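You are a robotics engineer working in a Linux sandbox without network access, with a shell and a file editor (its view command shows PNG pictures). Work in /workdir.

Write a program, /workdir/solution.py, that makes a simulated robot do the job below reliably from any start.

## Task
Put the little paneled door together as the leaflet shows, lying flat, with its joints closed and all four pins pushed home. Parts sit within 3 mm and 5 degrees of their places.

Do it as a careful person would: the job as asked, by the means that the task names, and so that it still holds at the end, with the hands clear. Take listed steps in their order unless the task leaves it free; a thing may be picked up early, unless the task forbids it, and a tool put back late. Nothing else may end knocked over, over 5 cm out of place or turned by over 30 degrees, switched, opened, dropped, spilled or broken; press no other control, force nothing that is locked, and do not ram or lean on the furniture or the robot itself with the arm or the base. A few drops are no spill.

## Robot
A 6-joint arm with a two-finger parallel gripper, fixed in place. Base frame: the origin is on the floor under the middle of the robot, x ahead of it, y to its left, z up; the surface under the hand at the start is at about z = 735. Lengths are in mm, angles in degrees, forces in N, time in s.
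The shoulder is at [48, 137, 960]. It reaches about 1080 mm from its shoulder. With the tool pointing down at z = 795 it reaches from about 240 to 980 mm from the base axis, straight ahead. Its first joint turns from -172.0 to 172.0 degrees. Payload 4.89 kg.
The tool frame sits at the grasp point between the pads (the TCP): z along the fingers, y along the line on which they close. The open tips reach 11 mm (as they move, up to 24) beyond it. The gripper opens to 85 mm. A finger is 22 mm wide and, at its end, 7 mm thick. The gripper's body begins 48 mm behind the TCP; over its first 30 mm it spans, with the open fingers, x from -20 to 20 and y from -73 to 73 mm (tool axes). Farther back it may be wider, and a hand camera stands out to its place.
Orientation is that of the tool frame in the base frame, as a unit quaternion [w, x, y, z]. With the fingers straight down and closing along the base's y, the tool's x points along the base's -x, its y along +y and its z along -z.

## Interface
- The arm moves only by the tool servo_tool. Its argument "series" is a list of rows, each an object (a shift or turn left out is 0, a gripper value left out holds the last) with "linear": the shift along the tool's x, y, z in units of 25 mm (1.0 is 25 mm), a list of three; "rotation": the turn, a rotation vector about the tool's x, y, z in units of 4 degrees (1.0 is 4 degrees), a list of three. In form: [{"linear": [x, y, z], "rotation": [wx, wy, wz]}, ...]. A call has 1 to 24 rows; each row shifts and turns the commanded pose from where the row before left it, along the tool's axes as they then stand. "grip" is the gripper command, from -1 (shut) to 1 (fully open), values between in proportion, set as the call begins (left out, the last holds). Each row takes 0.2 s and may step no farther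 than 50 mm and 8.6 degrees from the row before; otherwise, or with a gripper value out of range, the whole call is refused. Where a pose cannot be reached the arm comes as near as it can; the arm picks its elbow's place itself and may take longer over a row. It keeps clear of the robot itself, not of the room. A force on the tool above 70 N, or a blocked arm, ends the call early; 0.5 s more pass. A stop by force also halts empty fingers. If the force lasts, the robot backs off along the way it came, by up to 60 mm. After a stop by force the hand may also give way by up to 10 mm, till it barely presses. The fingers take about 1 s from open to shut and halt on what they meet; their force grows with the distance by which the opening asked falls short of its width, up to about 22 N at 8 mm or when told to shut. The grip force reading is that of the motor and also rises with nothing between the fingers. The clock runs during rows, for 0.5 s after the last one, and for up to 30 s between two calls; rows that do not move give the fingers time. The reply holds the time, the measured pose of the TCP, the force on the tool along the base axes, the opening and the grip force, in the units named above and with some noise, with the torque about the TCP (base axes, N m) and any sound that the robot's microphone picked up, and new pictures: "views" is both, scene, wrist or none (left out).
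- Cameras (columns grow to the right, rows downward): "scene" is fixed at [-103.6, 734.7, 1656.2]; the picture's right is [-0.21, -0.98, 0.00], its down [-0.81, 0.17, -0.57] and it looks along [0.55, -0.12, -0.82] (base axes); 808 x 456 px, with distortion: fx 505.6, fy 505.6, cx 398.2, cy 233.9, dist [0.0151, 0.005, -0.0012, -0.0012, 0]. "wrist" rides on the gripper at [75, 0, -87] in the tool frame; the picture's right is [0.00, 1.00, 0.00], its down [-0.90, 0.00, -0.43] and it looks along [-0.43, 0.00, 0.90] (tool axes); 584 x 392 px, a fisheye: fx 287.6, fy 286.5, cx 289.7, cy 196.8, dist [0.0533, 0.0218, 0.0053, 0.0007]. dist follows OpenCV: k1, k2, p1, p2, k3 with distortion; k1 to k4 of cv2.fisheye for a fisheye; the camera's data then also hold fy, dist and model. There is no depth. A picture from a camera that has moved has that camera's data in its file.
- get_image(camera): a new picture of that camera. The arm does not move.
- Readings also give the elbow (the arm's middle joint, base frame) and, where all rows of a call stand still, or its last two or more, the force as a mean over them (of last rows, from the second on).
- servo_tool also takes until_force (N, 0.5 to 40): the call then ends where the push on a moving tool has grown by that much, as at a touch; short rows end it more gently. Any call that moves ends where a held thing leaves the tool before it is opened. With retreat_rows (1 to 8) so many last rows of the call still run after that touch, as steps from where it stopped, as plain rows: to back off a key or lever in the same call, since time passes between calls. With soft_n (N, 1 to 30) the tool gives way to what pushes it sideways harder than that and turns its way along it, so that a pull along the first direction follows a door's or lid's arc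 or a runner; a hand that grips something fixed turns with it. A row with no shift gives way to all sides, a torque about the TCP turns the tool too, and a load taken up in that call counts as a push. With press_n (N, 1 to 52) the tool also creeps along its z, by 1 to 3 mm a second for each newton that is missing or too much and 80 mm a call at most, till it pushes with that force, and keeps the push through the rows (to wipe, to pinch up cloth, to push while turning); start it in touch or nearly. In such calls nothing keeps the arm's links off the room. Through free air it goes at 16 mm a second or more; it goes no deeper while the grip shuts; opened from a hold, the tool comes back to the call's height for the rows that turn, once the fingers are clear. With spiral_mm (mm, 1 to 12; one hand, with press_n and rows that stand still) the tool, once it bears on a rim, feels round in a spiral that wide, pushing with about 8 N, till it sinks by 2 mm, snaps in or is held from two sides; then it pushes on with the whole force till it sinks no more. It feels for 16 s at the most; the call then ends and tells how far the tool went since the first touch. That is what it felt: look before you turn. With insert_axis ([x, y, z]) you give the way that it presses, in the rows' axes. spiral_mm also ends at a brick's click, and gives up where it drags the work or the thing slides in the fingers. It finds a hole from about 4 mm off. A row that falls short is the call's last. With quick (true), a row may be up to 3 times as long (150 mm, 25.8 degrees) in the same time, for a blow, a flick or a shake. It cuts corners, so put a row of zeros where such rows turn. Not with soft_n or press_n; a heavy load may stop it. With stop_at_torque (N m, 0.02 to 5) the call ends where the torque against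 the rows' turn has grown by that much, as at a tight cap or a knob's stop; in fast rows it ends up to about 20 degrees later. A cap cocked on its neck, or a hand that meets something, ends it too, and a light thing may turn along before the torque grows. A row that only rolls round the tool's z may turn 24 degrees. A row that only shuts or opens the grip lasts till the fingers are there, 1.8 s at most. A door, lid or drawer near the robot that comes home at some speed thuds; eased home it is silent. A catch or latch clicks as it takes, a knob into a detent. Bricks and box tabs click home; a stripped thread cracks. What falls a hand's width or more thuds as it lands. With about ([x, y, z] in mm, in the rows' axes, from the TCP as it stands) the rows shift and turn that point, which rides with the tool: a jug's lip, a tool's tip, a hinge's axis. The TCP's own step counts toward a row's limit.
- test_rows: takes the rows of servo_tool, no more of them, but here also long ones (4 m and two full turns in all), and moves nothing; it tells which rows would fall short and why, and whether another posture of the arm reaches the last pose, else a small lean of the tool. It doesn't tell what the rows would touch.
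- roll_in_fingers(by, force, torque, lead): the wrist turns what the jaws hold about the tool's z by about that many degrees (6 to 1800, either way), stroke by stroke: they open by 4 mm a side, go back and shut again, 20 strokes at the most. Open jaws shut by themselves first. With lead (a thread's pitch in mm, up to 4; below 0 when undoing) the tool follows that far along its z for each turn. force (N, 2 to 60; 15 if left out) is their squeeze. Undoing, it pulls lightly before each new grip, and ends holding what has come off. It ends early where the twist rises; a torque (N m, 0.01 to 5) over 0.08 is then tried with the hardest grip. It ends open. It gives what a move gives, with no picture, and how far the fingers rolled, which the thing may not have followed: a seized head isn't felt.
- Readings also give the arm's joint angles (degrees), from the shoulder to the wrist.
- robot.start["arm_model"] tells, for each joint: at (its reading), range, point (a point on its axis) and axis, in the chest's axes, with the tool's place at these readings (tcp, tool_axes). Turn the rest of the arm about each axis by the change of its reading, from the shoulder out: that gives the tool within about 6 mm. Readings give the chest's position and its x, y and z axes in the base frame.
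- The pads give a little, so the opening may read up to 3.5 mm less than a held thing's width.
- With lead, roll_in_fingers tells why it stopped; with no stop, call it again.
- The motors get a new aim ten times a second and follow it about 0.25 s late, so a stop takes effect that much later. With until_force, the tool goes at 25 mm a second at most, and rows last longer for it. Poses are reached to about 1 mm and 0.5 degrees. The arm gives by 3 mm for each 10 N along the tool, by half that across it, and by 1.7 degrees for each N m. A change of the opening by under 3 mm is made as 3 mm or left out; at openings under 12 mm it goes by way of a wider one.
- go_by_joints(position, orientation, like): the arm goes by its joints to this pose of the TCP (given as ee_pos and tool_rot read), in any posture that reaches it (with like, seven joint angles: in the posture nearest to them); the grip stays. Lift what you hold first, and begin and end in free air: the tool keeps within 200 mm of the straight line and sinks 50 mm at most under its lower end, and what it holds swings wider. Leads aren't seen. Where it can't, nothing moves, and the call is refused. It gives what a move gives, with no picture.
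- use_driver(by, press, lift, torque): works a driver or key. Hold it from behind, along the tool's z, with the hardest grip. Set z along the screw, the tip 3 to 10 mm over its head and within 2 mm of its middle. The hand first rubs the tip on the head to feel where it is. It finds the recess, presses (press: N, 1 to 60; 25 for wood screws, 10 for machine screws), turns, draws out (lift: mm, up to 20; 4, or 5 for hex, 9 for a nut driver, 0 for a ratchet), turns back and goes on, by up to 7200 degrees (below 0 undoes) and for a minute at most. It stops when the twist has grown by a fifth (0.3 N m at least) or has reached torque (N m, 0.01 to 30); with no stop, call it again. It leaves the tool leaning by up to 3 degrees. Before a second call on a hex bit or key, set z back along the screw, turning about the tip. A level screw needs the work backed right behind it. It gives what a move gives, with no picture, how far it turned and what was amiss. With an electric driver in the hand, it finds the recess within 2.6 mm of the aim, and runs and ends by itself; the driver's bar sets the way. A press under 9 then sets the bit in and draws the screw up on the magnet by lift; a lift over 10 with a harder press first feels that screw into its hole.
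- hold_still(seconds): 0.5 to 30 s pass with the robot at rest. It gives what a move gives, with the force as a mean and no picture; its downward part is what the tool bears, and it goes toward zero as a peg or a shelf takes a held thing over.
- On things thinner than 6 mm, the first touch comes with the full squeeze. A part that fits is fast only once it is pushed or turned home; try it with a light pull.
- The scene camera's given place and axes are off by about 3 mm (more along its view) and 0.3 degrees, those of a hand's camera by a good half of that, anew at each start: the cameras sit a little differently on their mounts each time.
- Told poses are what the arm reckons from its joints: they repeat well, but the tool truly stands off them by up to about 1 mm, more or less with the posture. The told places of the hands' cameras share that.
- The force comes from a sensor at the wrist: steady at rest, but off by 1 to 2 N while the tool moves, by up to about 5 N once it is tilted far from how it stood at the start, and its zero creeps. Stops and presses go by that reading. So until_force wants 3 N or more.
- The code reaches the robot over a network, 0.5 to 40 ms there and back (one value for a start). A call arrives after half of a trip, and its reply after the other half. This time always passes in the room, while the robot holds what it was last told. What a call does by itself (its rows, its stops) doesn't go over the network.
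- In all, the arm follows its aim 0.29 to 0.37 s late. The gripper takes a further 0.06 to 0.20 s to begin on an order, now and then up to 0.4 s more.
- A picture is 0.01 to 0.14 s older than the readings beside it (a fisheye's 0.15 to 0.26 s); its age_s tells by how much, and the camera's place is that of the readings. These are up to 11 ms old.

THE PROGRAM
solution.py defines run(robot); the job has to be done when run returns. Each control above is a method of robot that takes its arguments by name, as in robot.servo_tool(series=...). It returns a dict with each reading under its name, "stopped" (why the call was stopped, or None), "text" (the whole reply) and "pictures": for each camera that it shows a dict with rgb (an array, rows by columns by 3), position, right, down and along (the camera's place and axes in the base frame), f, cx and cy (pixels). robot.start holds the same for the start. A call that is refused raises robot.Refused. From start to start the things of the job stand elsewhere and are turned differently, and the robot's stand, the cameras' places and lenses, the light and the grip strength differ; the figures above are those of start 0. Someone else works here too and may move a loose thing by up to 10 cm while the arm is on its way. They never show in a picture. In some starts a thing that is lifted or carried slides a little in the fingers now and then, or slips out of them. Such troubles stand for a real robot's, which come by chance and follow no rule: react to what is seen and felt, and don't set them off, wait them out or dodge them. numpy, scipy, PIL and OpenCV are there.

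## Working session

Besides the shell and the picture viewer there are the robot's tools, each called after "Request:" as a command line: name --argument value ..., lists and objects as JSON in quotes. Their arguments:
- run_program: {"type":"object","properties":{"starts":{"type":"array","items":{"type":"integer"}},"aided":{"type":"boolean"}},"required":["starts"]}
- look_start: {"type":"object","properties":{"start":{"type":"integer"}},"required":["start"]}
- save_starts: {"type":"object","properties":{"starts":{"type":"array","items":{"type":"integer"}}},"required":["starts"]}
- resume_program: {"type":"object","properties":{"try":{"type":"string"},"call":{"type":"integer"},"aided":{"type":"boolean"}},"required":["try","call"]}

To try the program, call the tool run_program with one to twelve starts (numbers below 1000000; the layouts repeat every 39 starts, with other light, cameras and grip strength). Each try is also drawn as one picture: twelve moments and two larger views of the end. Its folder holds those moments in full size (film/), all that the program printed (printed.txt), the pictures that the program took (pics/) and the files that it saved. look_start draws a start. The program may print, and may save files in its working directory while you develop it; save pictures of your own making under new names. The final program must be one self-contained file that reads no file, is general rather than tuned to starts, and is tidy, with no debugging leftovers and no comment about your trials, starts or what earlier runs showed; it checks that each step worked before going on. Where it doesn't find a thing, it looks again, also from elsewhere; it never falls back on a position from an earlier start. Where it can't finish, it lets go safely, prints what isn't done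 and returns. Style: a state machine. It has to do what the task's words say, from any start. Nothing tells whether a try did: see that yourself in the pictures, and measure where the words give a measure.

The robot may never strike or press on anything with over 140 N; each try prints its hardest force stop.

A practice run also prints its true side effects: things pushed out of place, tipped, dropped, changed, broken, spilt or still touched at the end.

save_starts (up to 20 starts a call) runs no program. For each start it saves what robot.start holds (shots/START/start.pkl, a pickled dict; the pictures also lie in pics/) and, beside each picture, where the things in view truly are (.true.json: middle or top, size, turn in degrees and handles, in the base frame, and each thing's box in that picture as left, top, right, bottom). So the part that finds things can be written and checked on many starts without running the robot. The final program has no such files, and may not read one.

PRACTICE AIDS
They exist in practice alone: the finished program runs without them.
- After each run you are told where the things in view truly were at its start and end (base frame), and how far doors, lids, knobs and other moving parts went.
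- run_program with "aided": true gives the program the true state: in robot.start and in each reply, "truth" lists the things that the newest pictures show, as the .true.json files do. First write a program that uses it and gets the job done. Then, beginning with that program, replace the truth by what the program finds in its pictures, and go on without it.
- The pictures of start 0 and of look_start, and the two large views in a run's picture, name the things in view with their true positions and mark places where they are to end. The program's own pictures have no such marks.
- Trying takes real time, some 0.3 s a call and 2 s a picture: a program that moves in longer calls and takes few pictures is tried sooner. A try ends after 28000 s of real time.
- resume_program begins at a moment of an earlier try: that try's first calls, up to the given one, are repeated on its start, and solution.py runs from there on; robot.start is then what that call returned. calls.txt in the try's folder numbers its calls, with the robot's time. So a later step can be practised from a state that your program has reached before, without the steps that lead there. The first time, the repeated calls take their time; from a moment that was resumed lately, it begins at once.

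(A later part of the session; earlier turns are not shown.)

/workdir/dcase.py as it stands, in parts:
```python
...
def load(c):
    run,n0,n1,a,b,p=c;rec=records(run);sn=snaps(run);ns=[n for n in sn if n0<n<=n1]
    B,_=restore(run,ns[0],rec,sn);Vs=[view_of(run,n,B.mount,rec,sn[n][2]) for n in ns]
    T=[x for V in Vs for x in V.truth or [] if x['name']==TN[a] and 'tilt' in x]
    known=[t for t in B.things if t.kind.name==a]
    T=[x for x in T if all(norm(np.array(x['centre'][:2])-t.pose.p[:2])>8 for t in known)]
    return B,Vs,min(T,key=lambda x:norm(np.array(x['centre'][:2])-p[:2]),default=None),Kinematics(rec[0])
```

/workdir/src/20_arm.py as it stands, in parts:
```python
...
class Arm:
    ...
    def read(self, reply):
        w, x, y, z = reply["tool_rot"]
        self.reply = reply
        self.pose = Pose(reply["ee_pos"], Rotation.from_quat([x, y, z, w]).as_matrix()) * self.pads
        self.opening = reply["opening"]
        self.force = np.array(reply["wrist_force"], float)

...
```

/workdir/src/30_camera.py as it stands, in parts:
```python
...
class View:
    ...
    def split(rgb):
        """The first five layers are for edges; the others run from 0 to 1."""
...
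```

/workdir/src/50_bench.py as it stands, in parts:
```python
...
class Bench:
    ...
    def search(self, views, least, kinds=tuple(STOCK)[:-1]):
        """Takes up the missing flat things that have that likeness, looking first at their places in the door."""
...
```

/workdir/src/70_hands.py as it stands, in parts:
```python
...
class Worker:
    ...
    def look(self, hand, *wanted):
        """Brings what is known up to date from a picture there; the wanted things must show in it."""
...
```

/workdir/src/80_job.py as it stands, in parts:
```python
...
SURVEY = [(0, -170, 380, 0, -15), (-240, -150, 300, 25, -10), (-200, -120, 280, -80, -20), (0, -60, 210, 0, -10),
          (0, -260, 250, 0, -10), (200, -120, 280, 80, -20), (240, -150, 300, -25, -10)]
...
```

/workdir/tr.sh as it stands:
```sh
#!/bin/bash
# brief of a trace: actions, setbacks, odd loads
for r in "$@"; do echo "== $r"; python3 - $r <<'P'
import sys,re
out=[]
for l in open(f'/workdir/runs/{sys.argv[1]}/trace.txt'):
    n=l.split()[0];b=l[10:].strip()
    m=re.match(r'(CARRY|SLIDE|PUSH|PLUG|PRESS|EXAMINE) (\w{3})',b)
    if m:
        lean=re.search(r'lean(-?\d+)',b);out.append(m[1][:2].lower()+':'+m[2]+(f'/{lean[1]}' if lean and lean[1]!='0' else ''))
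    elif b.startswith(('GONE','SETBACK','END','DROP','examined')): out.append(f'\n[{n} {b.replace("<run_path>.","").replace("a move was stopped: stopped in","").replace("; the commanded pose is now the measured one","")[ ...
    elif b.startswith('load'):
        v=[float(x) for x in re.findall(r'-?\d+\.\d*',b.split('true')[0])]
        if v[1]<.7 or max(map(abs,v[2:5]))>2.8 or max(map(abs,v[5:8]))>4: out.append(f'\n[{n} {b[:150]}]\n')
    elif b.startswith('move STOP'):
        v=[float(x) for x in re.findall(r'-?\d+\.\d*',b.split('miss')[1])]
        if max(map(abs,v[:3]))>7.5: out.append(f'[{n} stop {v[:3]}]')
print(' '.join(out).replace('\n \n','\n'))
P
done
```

```bash
cd /workdir; ./tr.sh 028_start51 028_start48 028_start55 | cut -c1-900; grep -n "" runs/028_start51/trace.txt | sed -n '/PLUG/,$p' | tail -n +60 | head -120 | cut -c1-170
```

```text
== 028_start51
ca:kno ca:end sl:end ca:end sl:end ca:mid sl:mid pl:pin [105 stop [125.8, -32.1, 0.3]] 
[105 SETBACK a move ended early (stopped in row 14: the held thing left the tool) @ ['bring', 'plug', 'travel', 'go']]
 ex:pin 
[128 examined 0.91 pin(194.7,-72.6,z6.9,t89) L-]
 ca:pin pl:pin/-32 pr:pin pl:pin/8 pr:pin ca:pan sl:pan pu:pan/8 ca:pan/32 sl:pan pu:pan/8 ca:kno sl:kno pl:pin [278 stop [-158.4, -12.0, -0.8]] 
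[278 SETBACK a move ended early (stopped in row 7: the held thing left the tool) @ ['bring', 'plug', 'travel', 'go']]
 ex:pin 
[300 examined 0.91 pin(-279.9,-134.6,z3.6,t80) L-]
 ca:pin/8 pl:pin/-48 [326 stop [-0.2, 0.5, 10.1]] [329 stop [0.0, 0.4, 8.2]] 
[341 SETBACK the pin is not where it was @ ['bring', 'plug', 'look_at', 'look']]
 ex:pin 
[362 examined 0.78 pin(-81.7,-112.6,z0.0,t0) L-]
 ex:pin 
[384 examined 0.70 pin(-82.7,-112.8,z0.0,t0) L-]
[384 SETBACK there is no way to move the pin @ ['<lambda>', 'fit_parts', 'park', 'bring']]
 ex:pin 
[405 examined 0.71 pin(-82.2,-112.8,z0.0,t0) L-]
 ex:pin 
[427 examined 0.76 pin(-82.1,-112.8,z0.0,t0) L-]
[427 SETBACK there is no way to move the pin @ ['<lambda>', 'fit_parts', 'park', 'bring']]
 ex:pin 
[451 examined 0.26 pin(-503.5,-115.1,z3.2,t74) L-]
 ex:pin 
[458 examined 0.75 pin(-82.2,-112.7,z0.0,t0) L-]
 ex:pin 
[480 examined 0.75 pin(-82.2,-112.8,z0.0,t0) L-]
[480 SETBACK there is no way to move the pin @ ['<lambda>', 'fit_parts', 'park', 'bring']]
 ex:pin 
[504 examined 0.28 pin(-498.7,-115.7,z4.2,t76) L-]
 ex:pin 
[511 examined 0.70 pin(-82.6,-112.8,z0.0,t0) L-]
 ex:pin 
[533 examined 0.74 pin(-82.1,-112.7,z0.0,t0) L-]
[533 SETBACK there is no way to move the pin @ ['<lambda>', 'fit_parts', 'park', 'bring']]
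 ex:pin 
[554 examined 0.77 pin(-82.2,-112.9,z0.0,t0) L-]
 ex:pin 
[576 examined 0.74 pin(-82.5,-112.8,z0.0,t0) L-]
[576 SETBACK there is no way to move the pin @ ['<lambda>', 'fit_parts', 'park', 'bring']]
 ex:pin 
[597 examined 0.77 pin(-82.2,-112.9,z0.0,t0) L-]
 ex:pin 
[619 examined 0.75 pin(-82.8,-112.9,z0.0,t0) L-]
[619 SETBACK there is no way to move the pin @ ['<lambda>', 'fit_parts', 'park', 'bring']]
 ex:pin 
[643 examined 0.27 pin(-501.9,-115.5,z5.3,t80) L-]
 ex:pin 
[650 examined 0.75 pin(-82.3,-112.7,z0.0,t0) L-]
 ex:pin 
[672 examined 0.76 pin(-82.4,-112.8,z0.0,t0) L-]
[672 SETBACK there is no way to move the pin @ ['<lambda>', 'fit_parts', 'park', 'bring']]
 ex:pin 
[692 examined 0.27 pin(-502.5,-114.9,z4.4,t79) L-]
 ex:pin 
[699 examined 0.74 pin(-82.2,-112.6,z0.0,t0) L-]
 ex:pin 
[721 examined 0.73 pin(-82.2,-112.8,z0.0,t0) L-]
[721 SETBACK there is no way to move the pin @ ['<lambda>', 'fit_parts', 'park', 'bring']]
[721 END cpu 396]

== 028_start48
pl:pin ca:mid 
[38 SETBACK the middle rail is not in the fingers @ ['bring', 'carry', 'take', 'check_hold']]
 ca:mid sl:mid ca:end/16 sl:end ca:end sl:end pl:pin/8 pr:pin [143 stop [0.4, 0.4, 9.8]] pl:pin pr:pin [163 stop [0.3, 0.3, 9.9]] ca:kno ca:pan sl:pan pu:pan/8 ca:pan sl:pan pu:pan/8 ca:kno sl:kno 
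[262 SETBACK the end rail cannot be reached to push it in @ ['<lambda>', 'fit_parts', 'advance', 'push_home']]
[276 SETBACK the end rail cannot be reached to push it in @ ['<lambda>', 'fit_parts', 'advance', 'push_home']]
 pl:pin pr:pin [308 stop [0.0, 0.8, 9.9]] pl:pin pr:pin [329 stop [0.5, 0.2, 9.7]] 
[335 END cpu 63]

== 028_start55
ca:end [23 stop [-0.0, 0.2, 15.0]] 
[23 SETBACK a move ended early (stopped in row 4: the force on the tool changed by as much as was asked; the commanded pose now lies on the row's line, as]
[38 GONE end rail(30.3,-118.3,-51.7d) L0.00]
 ca:end sl:end ca:mid sl:mid ca:end sl:end pl:pin pr:pin [128 stop [0.3, 0.1, 9.0]] pl:pin pr:pin [148 stop [-0.1, 0.0, 8.8]] ca:kno [158 stop [-0.3, -0.1, 23.8]] 
[158 SETBACK the knob stile is not in the fingers @ ['bring', 'carry', 'set_down', 'check_hold']]
 ca:pan sl:pan pu:pan/8 ca:pan [213 stop [0.2, 0.2, 8.6]] sl:pan pu:pan/8 ca:kno sl:kno pl:pin pr:pin [280 stop [0.1, -0.1, 8.8]] pl:pin 
[288 SETBACK a move ended early (stopped in row 4: the held thing left the tool) @ ['bring', 'plug', 'lift', 'go']]
 pl:pin pr:pin [322 stop [-0.1, 0.6, 8.8]] 
[328 END cpu 73]

119:203  406s     move ok miss [ 0.6 -0.2  0.3] F [-0. -0.  1.] op60.0
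120:207  411s   look panel(45.1,-140.2,89.4d) L1.00
121:207  411s PUSH panel(45.1,-140.2,89.4d) L1.00 lean8 d76.1 op19.999999999999993
122:210  417s     move ok miss [-0.1  0.4 -0.4] F [-1.  1.  0.] op19.9
123:211  421s     move ok miss [-0.  -0.9 -0.6] F [-0. -0. -0.] op19.9
124:215  426s   look panel(45.7,-63.7,89.7d) L1.00 SET
125:215  426s CARRY panel(-309.4,11.6,99.4d) L- turn99 lean32 op80 cost11 -> (-45,-196)
126:217  431s   look panel(-308.6,11.0,99.2d) L1.00
127:221  442s     move ok miss [ 0.4 -0.5 -0.1] F [-0.  1.  0.] op80.0
128:222  444s     grip 60.0 22N
129:225  454s     move STOP stopped in row 8: the force on the tool  miss [0.4 1.  2. ] F [-1.  1.  1.] op60.0
130:229  460s   look panel(-44.6,-194.1,90.0d) L1.00
131:229  460s SLIDE panel(-44.6,-194.1,90.0d) L1.00 turn90 lean0 op80 cost5 -> (-45,-140)
132:231  462s   look panel(-44.7,-193.9,90.0d) L1.00
133:233  466s     move ok miss [0.  0.3 0.5] F [-0.  1.  0.] op80.4
134:234  468s     grip 60.0 23N
135:235  469s     move ok miss [ 0.9 -0.   0.7] F [-0.  0.  0.] op60.0
136:236  472s     move ok miss [0.2 0.1 0.4] F [-0. -1.  3.] op60.0
137:240  476s   look panel(-44.8,-139.8,89.8d) L0.82
138:240  476s PUSH panel(-44.8,-139.8,89.8d) L0.82 lean8 d76.5 op19.999999999999993
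139:243  482s     move ok miss [0.1 0.5 0.4] F [ 0.  1. -0.] op19.9
140:244  486s     move ok miss [-0.3 -1.4 -0.9] F [ 1. -7. -0.] op19.9
141:248  491s   look panel(-44.6,-63.6,89.8d) L1.00 SET
142:248  491s CARRY knob stile(272.9,-24.8,90.5d) L- turn76 lean0 op42 cost0 -> (-1,-172)
143:250  496s   look knob stile(273.2,-25.3,90.2d) L1.00
144:252  500s     move ok miss [0.  0.7 0.1] F [-0.  0.  0.] op42.4
145:253  501s     grip 21.6 23N
146:256  511s     move STOP stopped in row 8: the force on the tool  miss [-0.5  0.4  2.2] F [-0.  0.  0.] op21.6
147:260  516s   look knob stile(1.0,-167.5,179.1d) L1.00
148:260  516s SLIDE knob stile(1.0,-167.5,179.1d) L1.00 turn89 lean0 op42 cost0 -> (-0,-129)
149:262  521s   look knob stile(1.0,-167.4,179.1d) L1.00
150:264  524s     move ok miss [ 0.1 -0.2 -0.2] F [ 0.  1. -0.] op42.0
151:265  526s     grip 21.6 23N
152:266  527s     move ok miss [-0.1  0.2  0. ] F [ 0.  1. -0.] op21.6
153:267  529s     move STOP stopped in row 8: the force on the tool  miss [-0.2 -3.7 -0.1] F [-0. -1. -1.] op21.6
154:271  534s   look knob stile(-0.1,-129.1,179.8d) L1.00 SET
155:271  534s PLUG pin(-283.6,-224.4,z0.0,t0) L- turn156 lean0 op34 cost1 -> (-90,-124)
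156:273  540s   look pin(-283.7,-224.4,z0.0,t0) L1.00
157:275  544s     move ok miss [-0.2  0.5  0.3] F [-0.  0.  0.] op34.4
158:276  545s     grip 13.9 23N
159:278  548s     move STOP stopped in row 7: the held thing left th miss [-158.4  -12.    -0.8] F [-1.  0. -1.] op0.0
160:278  548s SETBACK a move ended early (stopped in row 7: the held thing left the tool; the commanded pose is now the measured one) @ ['bring', 'plug', 'travel', 'go']
161:294  578s EXAMINE pin(-279.8,-134.4,z3.1,t80) L-
162:300  603s   examined 0.91 pin(-279.9,-134.6,z3.6,t80) L-
163:300  603s SURVEY mount [-0.23 -0.21 -4.85 -0.03  0.14  0.18] pads 0.29
164:300  603s       batten(0.0,32.7,0.0d) L1.00 
165:300  603s       hinge stile(0.0,1.2,-0.1d) L1.00 SET 
166:300  603s       knob stile(-0.2,-129.1,179.9d) L0.99 SET 
167:300  603s       pin holder(-216.2,-224.6,-0.2d) L0.99 
168:300  603s       end rail(-90.1,-63.6,-90.1d) L1.00 SET g1.8
169:300  603s       end rail(89.9,-64.0,89.9d) L1.00 SET g1.6
170:300  603s       middle rail(-0.1,-63.8,89.9d) L1.00 SET 
171:300  603s       panel(44.9,-63.9,89.9d) L1.00 SET 
172:300  603s       panel(-45.1,-63.7,89.9d) L1.00 SET 
173:300  603s       pin(-358.1,-52.5,z0.0,t0) L0.99 
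174:300  603s       pin(-90.0,-3.6,z1.8,t0) L1.00 SET 
175:300  603s       pin(90.0,-4.0,z1.8,t0) L1.00 SET 
176:300  603s       pin(-279.9,-134.6,z3.6,t80) L0.91 
177:300  603s CARRY pin(-279.9,-134.6,z3.6,t80) L0.91 turn94 lean8 op34 cost2 -> (148,-226)
178:302  615s   look pin(-279.8,-134.3,z3.5,t80) L1.00
179:304  619s     move ok miss [ 0.8 -0.2  0. ] F [-0.  0.  0.] op34.0
180:305  621s     grip 13.7 23N
181:309  633s     move STOP stopped in row 8: the force on the tool  miss [-0.1  0.2  1.7] F [-0.  0. -0.] op13.7
182:313  637s   look pin(147.9,-226.0,z1.9,t84) L1.00
183:313  637s PLUG pin(147.9,-226.0,z1.9,t84) L1.00 turn-63 lean-48 op34 cost12 -> (-90,-124)
184:315  641s   look pin(146.7,-223.6,z3.3,t84) L1.00
185:317  645s     move ok miss [-0.5 -0.1  0.2] F [-0.  1.  0.] op34.0
186:318  647s     grip 13.7 23N
187:322  656s   load L1.0>1.0 step [ 1.6 -0.   1.4] [-0.   0.1 -0. ] true []
188:326  660s     move STOP stopped in row 6: the force on the tool  miss [-0.2  0.5 10.1] F [0. 1. 0.] op13.7
189:329  664s     move STOP stopped in row 5: the force on the tool  miss [0.  0.4 8.2] F [ 0.  1. -1.] op13.7
190:334  669s     move ok miss [-0.1  1.4  6.2] F [-0.  5.  9.] op13.7
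191:337  672s     move ok miss [0.2 2.  4.6] F [0. 4. 7.] op13.7
192:341  678s SETBACK the pin is not where it was @ ['bring', 'plug', 'look_at', 'look']
193:355  704s EXAMINE pin(-82.0,-112.4,z0.0,t0) L-
194:362  728s   examined 0.78 pin(-81.7,-112.6,z0.0,t0) L-
195:377  764s EXAMINE pin(-82.0,-112.5,z0.0,t0) L-
196:384  799s   examined 0.70 pin(-82.7,-112.8,z0.0,t0) L-
197:384  799s SURVEY mount [-0.23 -0.21 -4.85 -0.03  0.14  0.18] pads 0.29
198:384  799s       batten(0.0,32.7,0.0d) L1.00 
199:384  799s       hinge stile(0.1,1.2,-0.0d) L0.99 SET 
200:384  799s       knob stile(-0.0,-131.8,-178.8d) L0.98 
201:384  799s       pin holder(-216.0,-224.5,-0.2d) L0.98 
202:384  799s       end rail(-90.0,-63.7,-90.2d) L0.97 SET g1.8
203:384  799s       end rail(89.8,-63.8,89.9d) L1.00 SET g1.6
204:384  799s       middle rail(0.1,-63.8,90.0d) L1.00 SET 
205:384  799s       panel(45.1,-63.8,90.0d) L1.00 SET 
206:384  799s       panel(-44.9,-63.8,90.0d) L1.00 SET 
207:384  799s       pin(-358.2,-52.5,z0.0,t0) L0.97 
208:384  799s       pin(-89.9,-3.7,z1.5,t0) L1.00 SET 
209:384  799s       pin(90.1,-3.9,z1.9,t0) L0.97 SET 
210:384  799s       pin(-82.7,-112.8,z0.0,t0) L0.70 
211:384  799s SETBACK there is no way to move the pin @ ['<lambda>', 'fit_parts', 'park', 'bring']
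212:398  839s EXAMINE pin(-82.0,-112.3,z0.0,t0) L-
213:405  866s   examined 0.71 pin(-82.2,-112.8,z0.0,t0) L-
214:420  900s EXAMINE pin(-82.0,-112.4,z0.0,t0) L-
215:427  932s   examined 0.76 pin(-82.1,-112.8,z0.0,t0) L-
216:427  932s SURVEY mount [-0.23 -0.21 -4.85 -0.03  0.14  0.18] pads 0.29
217:427  932s       batten(0.0,32.7,0.0d) L1.00 
218:427  932s       hinge stile(0.1,1.3,-0.2d) L0.99 SET 
219:427  932s       knob stile(0.0,-131.9,-178.8d) L0.98 
220:427  932s       pin holder(-216.1,-224.5,-0.3d) L0.99 
221:427  932s       end rail(-90.0,-64.2,-90.2d) L0.95 SET g1.8
222:427  932s       end rail(90.2,-63.7,89.9d) L1.00 SET g1.6
223:427  932s       middle rail(0.1,-63.8,90.0d) L1.00 SET 
224:427  932s       panel(45.1,-63.8,90.0d) L1.00 SET 
225:427  932s       panel(-44.9,-63.8,90.0d) L1.00 SET 
226:427  932s       pin(-358.2,-52.5,z0.0,t0) L0.98 
227:427  932s       pin(-90.0,-3.4,z1.6,t0) L0.99 SET 
228:427  932s       pin(90.0,-4.0,z1.9,t0) L0.99 SET 
229:427  932s       pin(-82.1,-112.8,z0.0,t0) L0.76 
230:427  932s SETBACK there is no way to move the pin @ ['<lambda>', 'fit_parts', 'park', 'bring']
231:441  969s EXAMINE pin(-478.3,-118.3,z33.0,t180) L-
232:451 1013s   examined 0.26 pin(-503.5,-115.1,z3.2,t74) L-
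233:451 1013s EXAMINE pin(-82.0,-112.4,z0.0,t0) L-
234:458 1030s   examined 0.75 pin(-82.2,-112.7,z0.0,t0) L-
235:473 1063s EXAMINE pin(-82.1,-112.5,z0.0,t0) L-
236:480 1096s   examined 0.75 pin(-82.2,-112.8,z0.0,t0) L-
237:480 1096s SURVEY mount [-0.23 -0.21 -4.85 -0.03  0.14  0.18] pads 0.29
238:480 1096s       batten(0.0,32.7,0.0d) L1.00 
```

View /workdir/runs/028_start51/film.png

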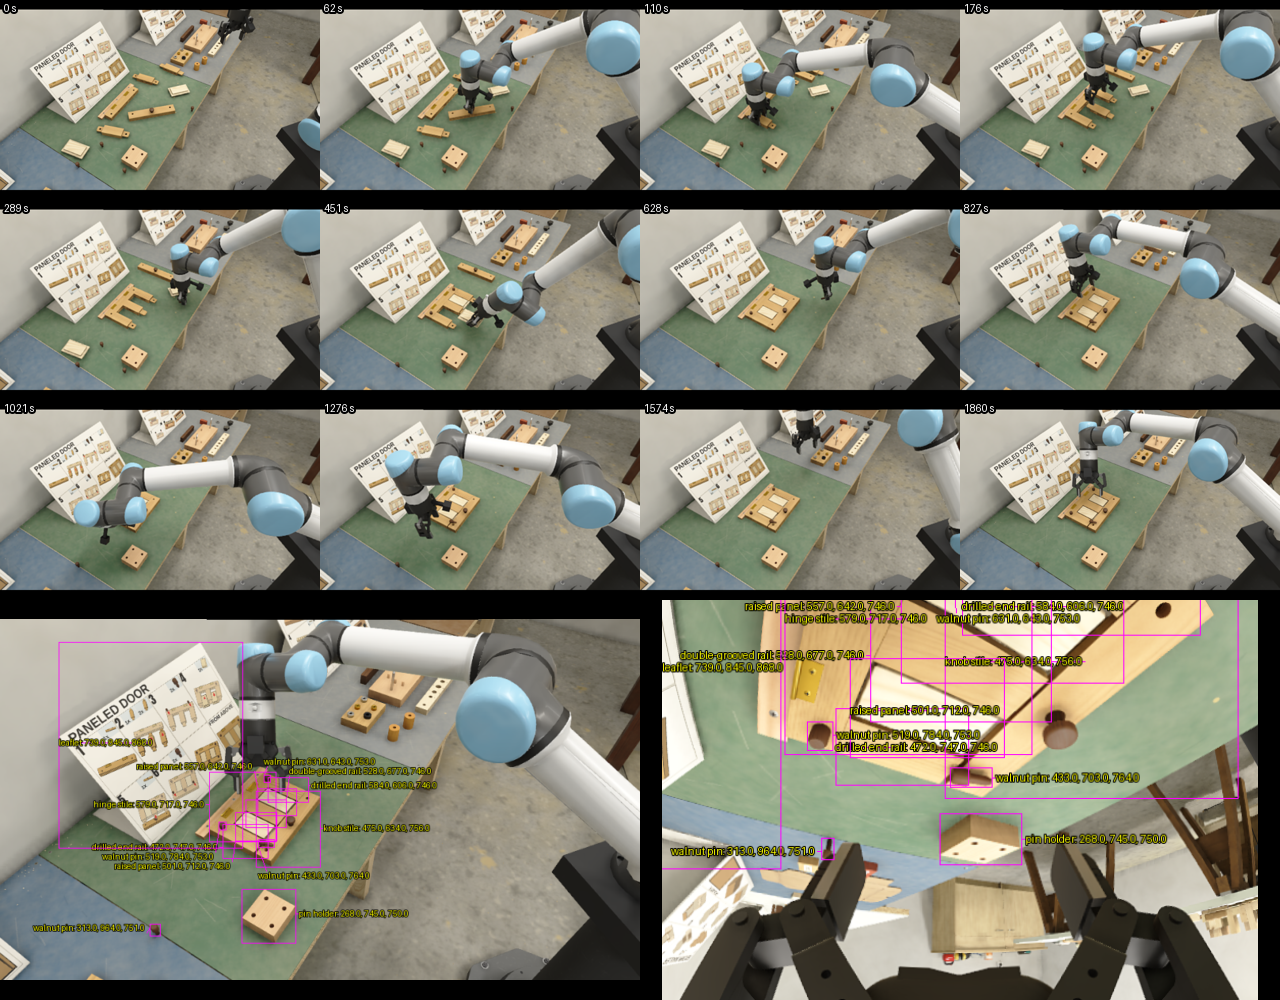

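```bash
cd /workdir; export OMP_NUM_THREADS=1 OPENBLAS_NUM_THREADS=1; cat replay.py; cat f6.py; python3 f6.py 028_start51 313 341 2 1.2; python3 - <<'P'
import pickle
f=open('runs/028_start51/replies.pkl','rb');pickle.load(f);n=0
import numpy as np
while True:
    try: name,kw,rep=pickle.load(f)
    except EOFError: break
    n+=1
    if 316<=n<=341: print(n,len(kw.get('series',[])),kw.get('until_force'),kw.get('grip'),rep['ee_pos'],rep['wrist_force'],rep['ft_torque'],rep['opening'],(rep['stopped'] or '')[:30])
P
```

```text
"""replay a recorded dev run offline: J=replay('012_start1',stop=call, own=False)"""
exec(open('/workdir/dev.py').read())
import io
exec(open('/workdir/devtail.py').read())
class End(BaseException): pass
def records(run):
    f=open(f'/workdir/runs/{run}/replies.pkl','rb');out=[]
    while True:
        try: out.append(pickle.load(f))
        except EOFError: return out
@functools.lru_cache(None)
def picfiles(run):
    rec=records(run);out={}
    for cam in ('wrist','scene'):
        ns=[n for n in range(1,len(rec)) if cam in rec[n][2]['pictures']]
        fs=sorted(glob.glob(f'/workdir/runs/{run}/pics/*_{cam}.png'),key=lambda f:int(f.split('/')[-1].split('_')[0]))[-len(ns):] if ns else []
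        out.update({(n,cam):f for n,f in zip(ns,fs)})
    return out
def picture(run,n,rep,cam='wrist'):
    p=dict(rep['pictures'][cam]);p['rgb']=cv2.imread(picfiles(run)[n,cam])[...,::-1].copy();return p
class Fake:
    Refused=KeyError
    def __init__(s,run,stop):
        s.run=run;s.rec=records(run);s.start=s.rec[0];s.n=0;s.stop=stop;s.truth=[];s.t=0;s.snapfile=f'/workdir/runs/{run}/snaps.pkl' if stop>=10**9 else '/dev/null'
    def __getattr__(s,name):
        def call(**kw):
            if s.n+1>=len(s.rec) or s.n>=s.stop: raise End
            s.n+=1;nm,k,rep=s.rec[s.n]
            if nm!=name or k.get('views')!=kw.get('views'): print('DIVERGED at',s.n);raise End
            rep=dict(rep);rep['pictures']={c:picture(s.run,s.n,rep,c) for c in rep['pictures']}
            if rep['pictures']: s.truth=rep.get('truth') or []
            s.t=rep.get('time_s',0);return rep
        return call
def replay(run,stop=10**9,out=None):
    R=Fake(run,stop);J=Job(R);_trace(J,R,out or io.StringIO());J.views={}
    f=J.worker.view
    def view():
        V=f();V.rgb=J.arm.reply['pictures']['wrist']['rgb'];J.views[R.n]=V
        for k in sorted(J.views)[:-16]: del J.views[k]
        return V
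    J.worker.view=view
    try: J.run()
    except End: pass
    return J
def view_of(run,n,mount,rec=None,pad=0):
    rep=(rec or records(run))[n][2];w,x,y,z=rep['tool_rot']
    V=View(p:=picture(run,n,rep),Pose(rep['ee_pos'],Rotation.from_quat([x,y,z,w]).as_matrix())*Pose([0,pad,0]),rep['opening'],mount);V.rgb=p['rgb'];V.truth=rep.get('truth');return V

def snaps(run):
    f=open(f'/workdir/runs/{run}/snaps.pkl','rb');out={}
    while True:
        try: s=pickle.load(f);out[s[0]]=s
        except EOFError: return out
def restore(run,n,rec=None,sn=None):
    """bench as it was just before the picture of call n, and that view"""
    _,mount,pad,ts,home,leaf,held=(sn or snaps(run))[n];B=Bench();K={k.name:k for k in [*STOCK,*UPENDED.values()]};sl=[HINGE_SLOT]+SLOTS
    fr={tuple(f):f for f in (LEVEL,STANDING,SOCKETED,UPRIGHT,LEANING,PERCHED)}
    B.things=[Thing(K[t[0]],Pose(t[1],t[2]),fr.get(tuple(t[3]),t[3])) for t in ts]
    for th,t in zip(B.things,ts):
        th.socket=t[5] and (B.things[t[5][0]],t[5][1]);th.slot=None if t[4] is None else th.socket if t[4]==99 else sl[t[4]]
    B.mount=mount;B.home=Pose(*home);B.leaflet=Thing(LEAFLET,Pose(*leaf));B.chart=Chart(B.home,(-450,450),(-390,230),2.0)
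    V=view_of(run,n,mount,rec,pad);B.held=None
    if held: B.held=B.things[held[0]];B.held.pose=V.tool*Pose(held[1],held[2])
    return B,V
def grid(ims,cols=2,sc=.8):
    ims=[cv2.resize(i,None,fx=sc,fy=sc,interpolation=cv2.INTER_AREA) for i in ims];ims+=[0*ims[0]]*(-len(ims)%cols)
    cv2.imwrite('/workdir/v/a.png',np.vstack([np.hstack(ims[i:i+cols]) for i in range(0,len(ims),cols)]))
exec(open('replay.py').read())
run=sys.argv[1];lo,hi=map(int,sys.argv[2:4]);rec=records(run);sn=snaps(run)
ns=[n for n in sorted(sn) if lo<=n<=hi];print(ns)
ims=[]
for n in ns:
    B,V=restore(run,n,rec,sn);ims.append(overlay(V,B.things))
grid(ims,cols=int(sys.argv[4]) if len(sys.argv)>4 else 2,sc=float(sys.argv[5]) if len(sys.argv)>5 else .6)
[313, 315, 322, 341]
316 2 None -0.19999999999999996 [466.6, 398.6, 792.1] [0.8, 0.7, -0.3] [-0.04, 0.1, 0.1] 34.0 
317 4 7.0 None [480.0, 429.1, 762.8] [1.1, 1.0, 0.0] [-0.07, 0.12, 0.11] 34.0 
318 1 None -1.0 [480.0, 429.1, 762.9] [1.1, 0.7, -0.1] [-0.02, 0.12, 0.13] 13.7 
319 4 None None [480.0, 429.0, 818.7] [0.9, 0.9, -1.1] [0.03, 0.06, 0.09] 13.7 
320 24 None None [397.4, 696.5, 834.1] [0.2, 0.1, -1.0] [-0.02, -0.03, 0.01] 13.7 
321 5 None None [410.4, 697.4, 833.2] [0.2, 0.8, -0.8] [-0.05, -0.01, -0.01] 13.7 
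322 1 None None [410.3, 697.4, 833.2] [0.3, 0.8, -0.6] [-0.05, 0.02, 0.01] 13.7 
323 1 None None [409.6, 697.5, 803.1] [1.1, 0.5, -0.5] [-0.03, 0.12, 0.08] 13.7 
324 1 None None [409.2, 697.5, 803.3] [1.2, 0.4, -0.1] [-0.05, 0.16, 0.07] 13.7 
325 1 None None [409.9, 696.1, 803.3] [0.9, 0.9, -0.6] [-0.07, 0.1, 0.03] 13.7 
326 6 12.0 None [410.2, 696.8, 793.4] [0.9, 0.6, 0.4] [-0.04, 0.06, 0.02] 13.7 stopped in row 6: the force on
327 1 None None [409.9, 695.8, 802.3] [0.9, 0.5, -1.1] [0.0, 0.06, 0.03] 13.7 
328 1 None None [411.9, 698.3, 802.5] [0.6, 0.6, -0.7] [-0.03, 0.04, 0.0] 13.7 
329 5 12.0 None [412.0, 698.9, 791.1] [1.0, 0.7, -0.8] [-0.03, 0.09, 0.06] 13.7 stopped in row 5: the force on
330 1 None None [411.0, 698.5, 802.6] [0.8, 0.2, -0.7] [0.03, 0.07, 0.05] 13.7 
331 1 None None [412.6, 700.1, 802.3] [0.7, -0.1, -0.8] [0.04, 0.07, 0.07] 13.7 
332 1 None None [413.4, 699.6, 802.2] [0.5, 0.3, -0.7] [0.0, 0.04, 0.04] 13.7 
333 1 None None [413.3, 698.7, 802.2] [1.0, 0.5, -0.7] [0.0, 0.09, 0.05] 13.7 
334 5 12.0 None [413.8, 700.3, 789.0] [3.5, 3.3, 9.0] [0.1, -0.11, 0.03] 13.7 
335 1 None None [411.4, 698.4, 796.1] [0.7, 0.3, -1.1] [0.02, 0.03, 0.04] 13.7 
336 1 None None [410.5, 697.8, 802.7] [0.9, 0.8, -1.1] [-0.04, 0.06, 0.01] 13.7 
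337 5 12.0 None [412.1, 698.7, 787.5] [3.6, 2.4, 7.1] [0.06, 0.01, 0.06] 13.7 
338 1 None -0.19999999999999996 [412.1, 698.7, 787.5] [0.9, 0.3, -0.3] [-0.01, 0.1, 0.06] 34.0 
339 3 None None [367.5, 663.6, 850.8] [0.9, 0.9, -0.9] [-0.05, 0.05, 0.02] 34.0 
340 10 None 1.0 [469.1, 710.2, 880.8] [0.3, -0.5, -1.0] [0.04, 0.07, -0.02] 84.8 
341 1 None None [469.0, 710.3, 880.3] [0.0, -0.3, -1.0] [0.01, 0.04, -0.01] 84.8 
```

View /workdir/v/a.png

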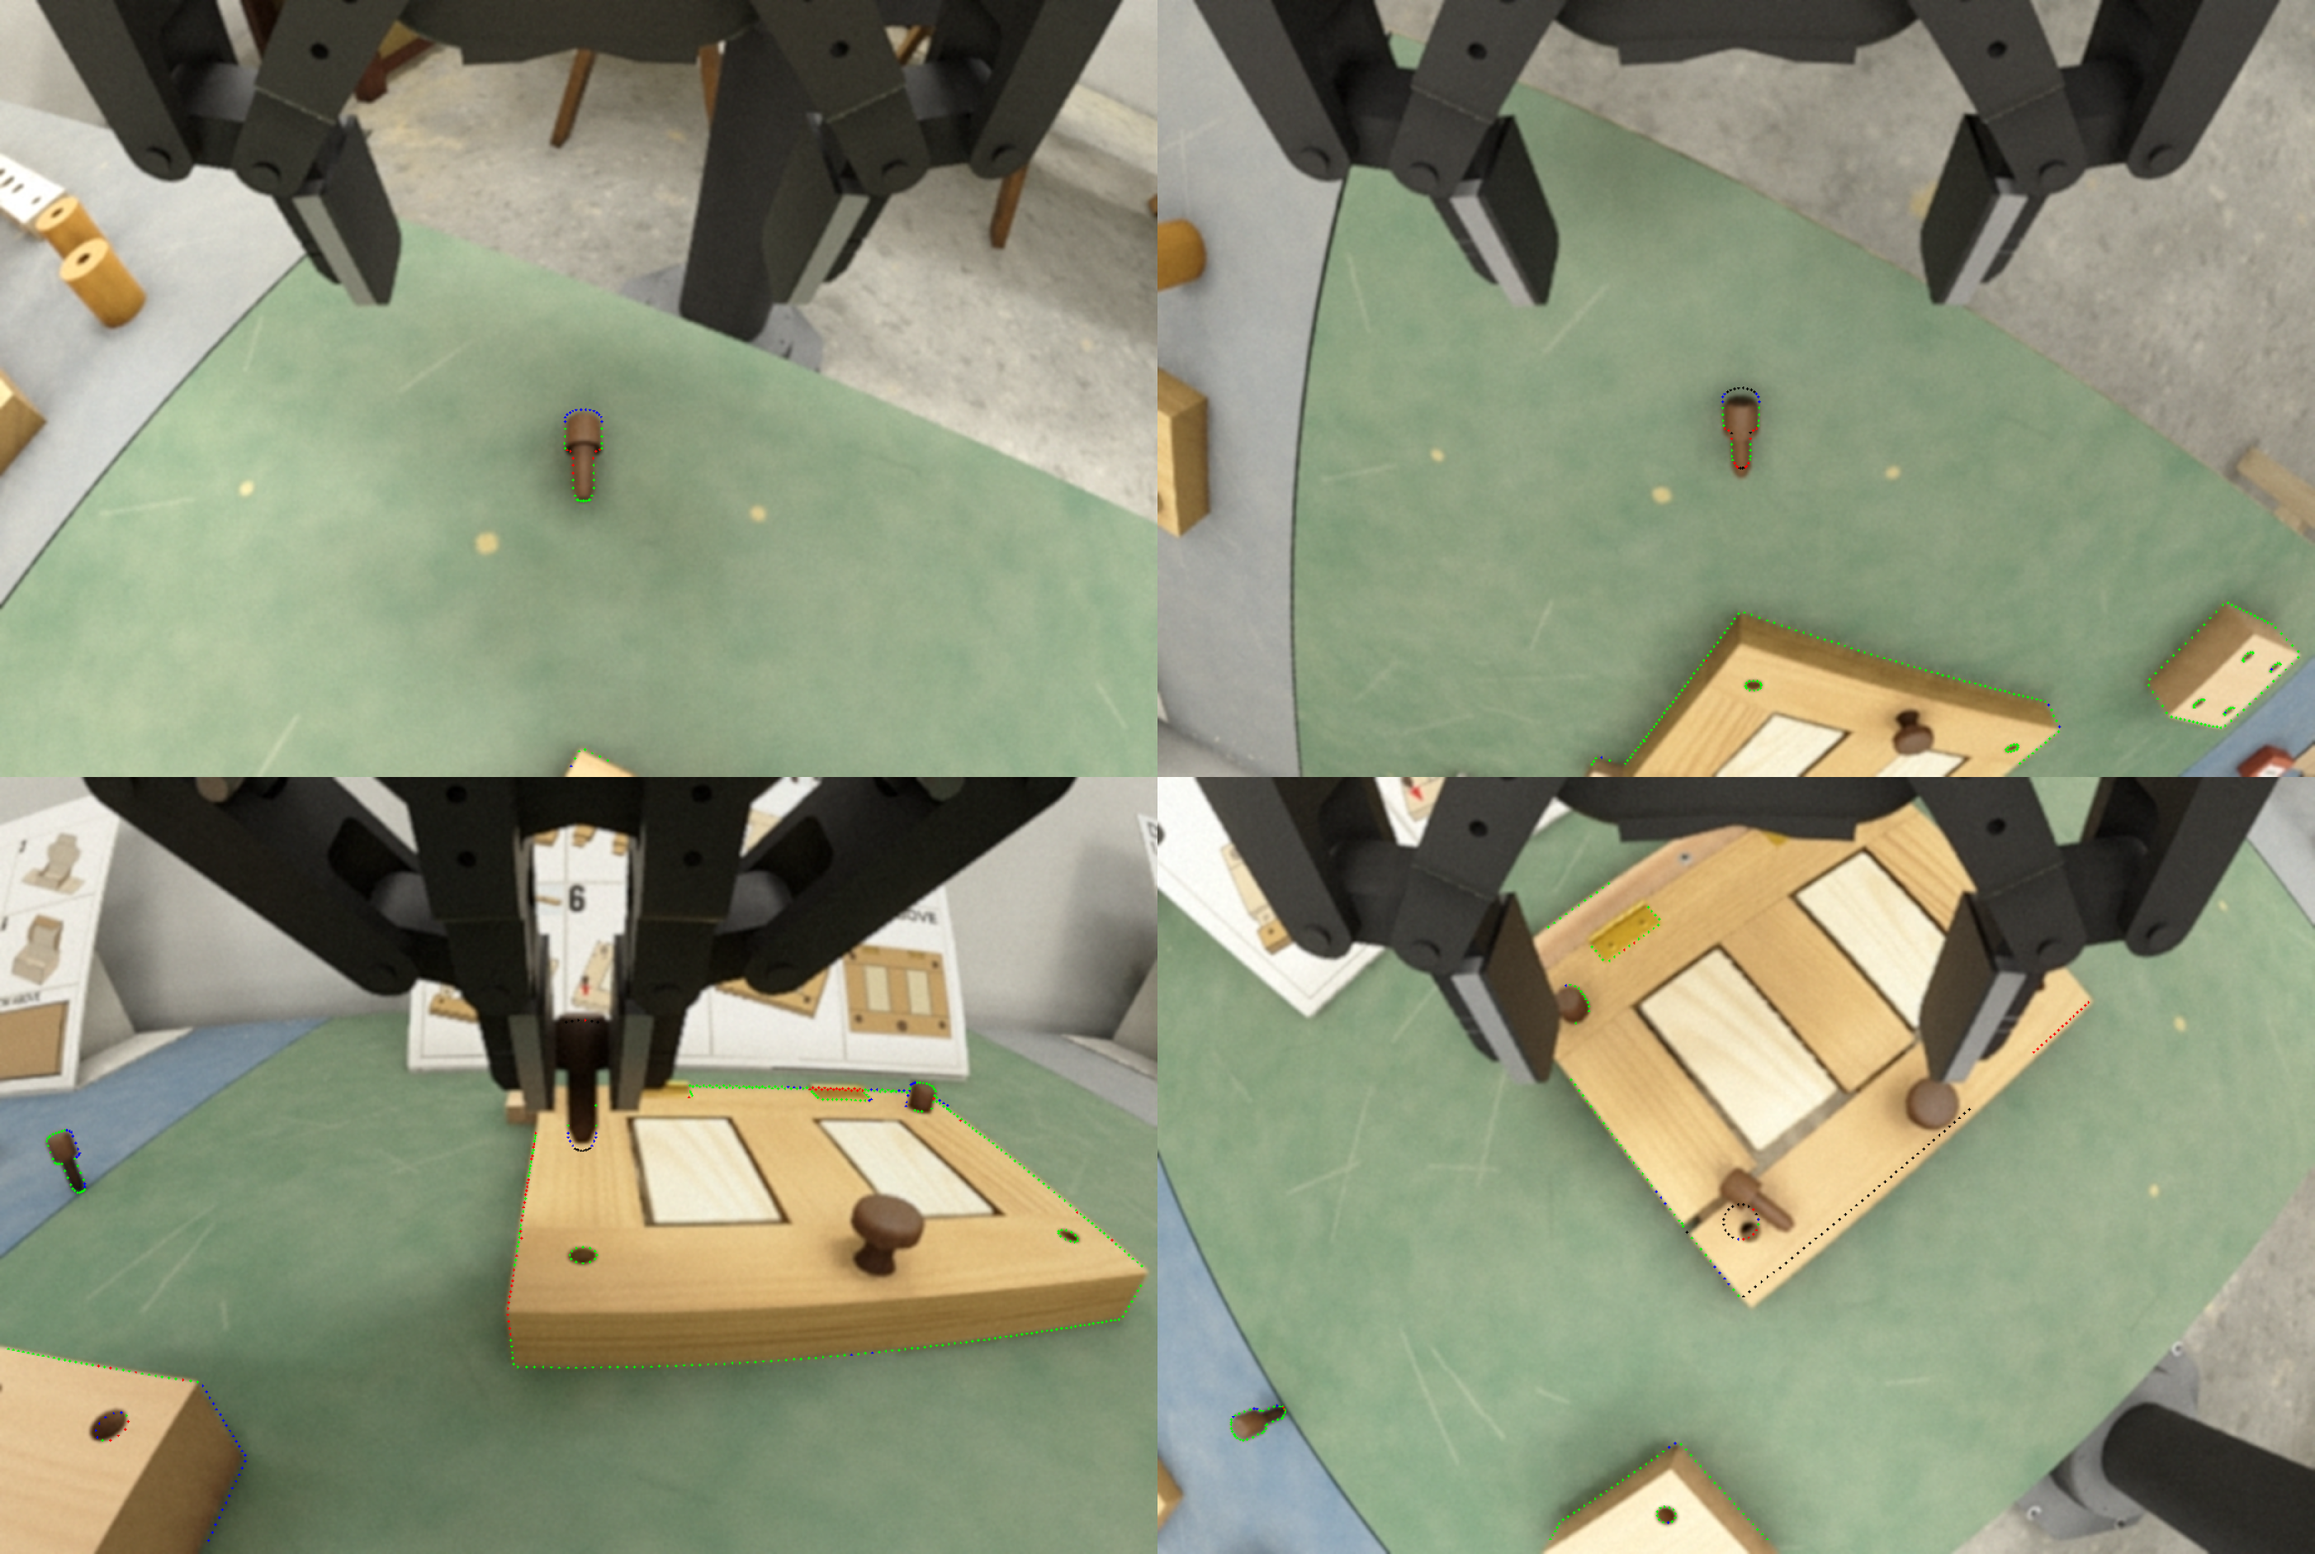

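```bash
cd /workdir; python3 - <<'P'
import glob,re,collections
C=collections.Counter()
for f in sorted(glob.glob('runs/0[12]*/trace.txt')):
    L=open(f).read().split('\n')
    for i,l in enumerate(L):
        if ' PLUG ' in l and f>'runs/017':
            m=re.search(r',t(\d+)\)',l);t=int(m[1]) if m else 0
            j=i+1;mv=[];loaded=False;look=''
            while j<len(L) and not re.search(r' (PLUG|CARRY|PRESS|SLIDE|PUSH|SURVEY|EXAMINE|END)',L[j]):
                if 'load' in L[j]: loaded=True;ld=re.search(r'step (\[.*?\] \[.*?\])',L[j])[1]
                elif loaded and 'move' in L[j]: mv.append(('S' if 'STOP' in L[j] else 'o')+re.search(r'miss (\[.*?\] F \[.*?\])',L[j])[1].replace('  ',' '))
                elif 'SETBACK' in L[j]: mv.append(L[j][10:60])
                elif 'look' in L[j] and not loaded: look=re.search(r'z[-\d.]+,t\d+',L[j]);look=look and look[0]
                j+=1
            if loaded:
                C[(t>15,len(mv))]+=1
                if t>15 or len(mv)>1: print(f[5:16],l.split()[0],re.search(r'z[-\d.]+,t\d+',l)[0],look,re.search(r'lean\S+',l)[0],re.search(r'-> .*',l)[0],ld,*mv)
print(sorted(C.items()))
P
```

```text
018_start2/ 170 z7.2,t91 z6.9,t92 lean32 -> (90,-4) [ 0.1  1.6 -1.2] [-0.   2.9 -0. ] o[-0.2 -0.1 0.1] F [-0. 3. 3.]
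018_start5/ 169 z6.7,t89 z6.2,t88 lean-40 -> (90,-4) [-3.6 -0.2  1.9] [-0.  -3.2 -0. ] S[-0.1 0.2 11.4] F [ 0. -1. 1.] S[-0.3 -0.4 10.8] F [ 1. -1. 0.] S[ 0.4 0.3 10.1] F [ 1. -1. 1.] o[-0.1 -0.2 0.7] F [ 1. -1. 2.]
020_start16 121 z5.8,t89 z5.5,t89 lean-40 -> (90,-4) [-5.1  1.1  1.2] [-0.  -3.5  0. ] S[-0.3 0.1 9.8] F [-4. 3. -2.] S[ 0.1 -0.1 9.3] F [-4. 3. -2.] S[0.6 0. 9.1] F [-4. 3. -1.] S[-0.1 -0.3 9.2] F [-4. 3. -2.] S[-0.1 -0.2 9.2] F [-4. 3. -1.] o[-0.1 -0.4 0.7] F [-3. -1. -1.]
020_start20 226 z6.8,t90 z6.3,t89 lean-40 -> (91,-4) [-1.3 -0.1 -1.3] [ 0.  -1.5 -0. ] o[-0.1 0.3 0.3] F [-2. -2. 2.]
020_start20 434 z4.2,t90 z4.7,t89 lean-40 -> (91,-124) [-2.2 -0.7 -1.2] [ 0.  -2.3 -0. ] o[-0.2 -0.5 0.2] F [-1. -1. 4.]
020_start24 174 z5.6,t91 z5.6,t91 lean32 -> (-91,-5) [ 1.4  0.7 -0.2] [-0.   3.5  0. ] o[0.3 0.1 0.4] F [ 1. -3. 2.]
020_start24 300 z9.1,t0 z8.5,t0 lean8 -> (89,-124) [0.8 0.1 0.1] [-0. -1.  0.] o[-0.2 0.2 0.1] F [ 0. -0. 2.] SETBACK the pin is not where it was @ ['bring', 'p
024_start2/ 649 z6.5,t91 z6.1,t90 lean-40 -> (-193,-248) [-2.4 -0.7 -0.6] [-0.  -1.8 -0. ] S[-0.2 -0.1 10.9] F [-0. 2. 1.] S[0.7 0.2 9.1] F [-0. 2. 2.] S[-0.3 0.4 9.3] F [0. 1. 2.] o[0. 0.2 0.3] F [1. 1. 2.]
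024_start2/ 729 z6.8,t89 z6.1,t89 lean-40 -> (91,-4) [ 1.4 -0.4 -0.9] [-0.   1.4 -0. ] o[ 0.2 -0. -0.2] F [-0. -0. 1.]
024_start2/ 899 z2.4,t82 z2.6,t82 lean32 -> (-89,-125) [2.  0.2 0. ] [-0. -6. -0.] o[-0.4 -0.4 1.4] F [-0. -2. 4.]
025_start2/ 125 z6.4,t91 z5.9,t90 lean-40 -> (-193,-247) [ 0.1 -0.1 -0.7] [0.  0.8 0. ] o[-0. -0.3 -0.2] F [-0. 1. 1.]
026_start33 367 z6.0,t88 z6.0,t88 lean32 -> (90,-125) [-0.7 -2.1  0.2] [ 0.   0.8 -0. ] o[0.1 0.1 0.1] F [ 2. -2. -1.]
027_start41 184 z6.5,t90 z5.8,t90 lean-40 -> (90,-4) [-0.3 -0.2  0.7] [-0.  -0.2 -0. ] o[-0. -0.5 -0. ] F [-1. -2. 0.]
027_start60 168 z0.4,t36 z0.4,t36 lean48 -> (90,-4) [ 1.4  0.1 -1.3] [-0.  -1.9 -0. ] o[-0.1 -0.1 -0.2] F [-0. 1. -0.]
028_start51 140 z3.8,t81 z3.9,t82 lean-32 -> (90,-4) [0.4 0.6 2.6] [-0.  -0.3 -0. ] o[-0.1 -0.5 2.5] F [0. 0. 5.]
028_start51 313 z1.9,t84 z3.3,t84 lean-48 -> (-90,-124) [ 1.6 -0.   1.4] [-0.   0.1 -0. ] S[-0.2 0.5 10.1] F [0. 1. 0.] S[0. 0.4 8.2] F [ 0. 1. -1.] o[-0.1 1.4 6.2] F [-0. 5. 9.] o[0.2 2. 4.6] F [0. 4. 7.] SETBACK the pin is not where it was @ ['bring', 'p
028_start57 311 z6.0,t89 z5.3,t88 lean-40 -> (-90,-124) [-5.6  0.2  0.2] [-0.  -3.4  0. ] S[-0.3 -0.4 10.3] F [4. 0. 3.] S[-0. -0.4 10.3] F [4. 1. 3.] S[ 0.3 -0.2 9.9] F [4. 0. 3.] S[-0.3 -0.2 9.8] F [4. 0. 2.] S[-0. -0.6 10.3] F [4. 0. 3.] S[0.4 0.3 9.6] F [ 4. -0. 3.] S[ 0.3 0.7 10.3] F [ 4. -0. 1.] o[-0.2 -0.5 0.1] F [ 4. -0. 1.]
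[((False, 1), 218), ((False, 2), 1), ((True, 1), 11), ((True, 4), 2), ((True, 5), 1), ((True, 6), 1), ((True, 8), 1)]
```

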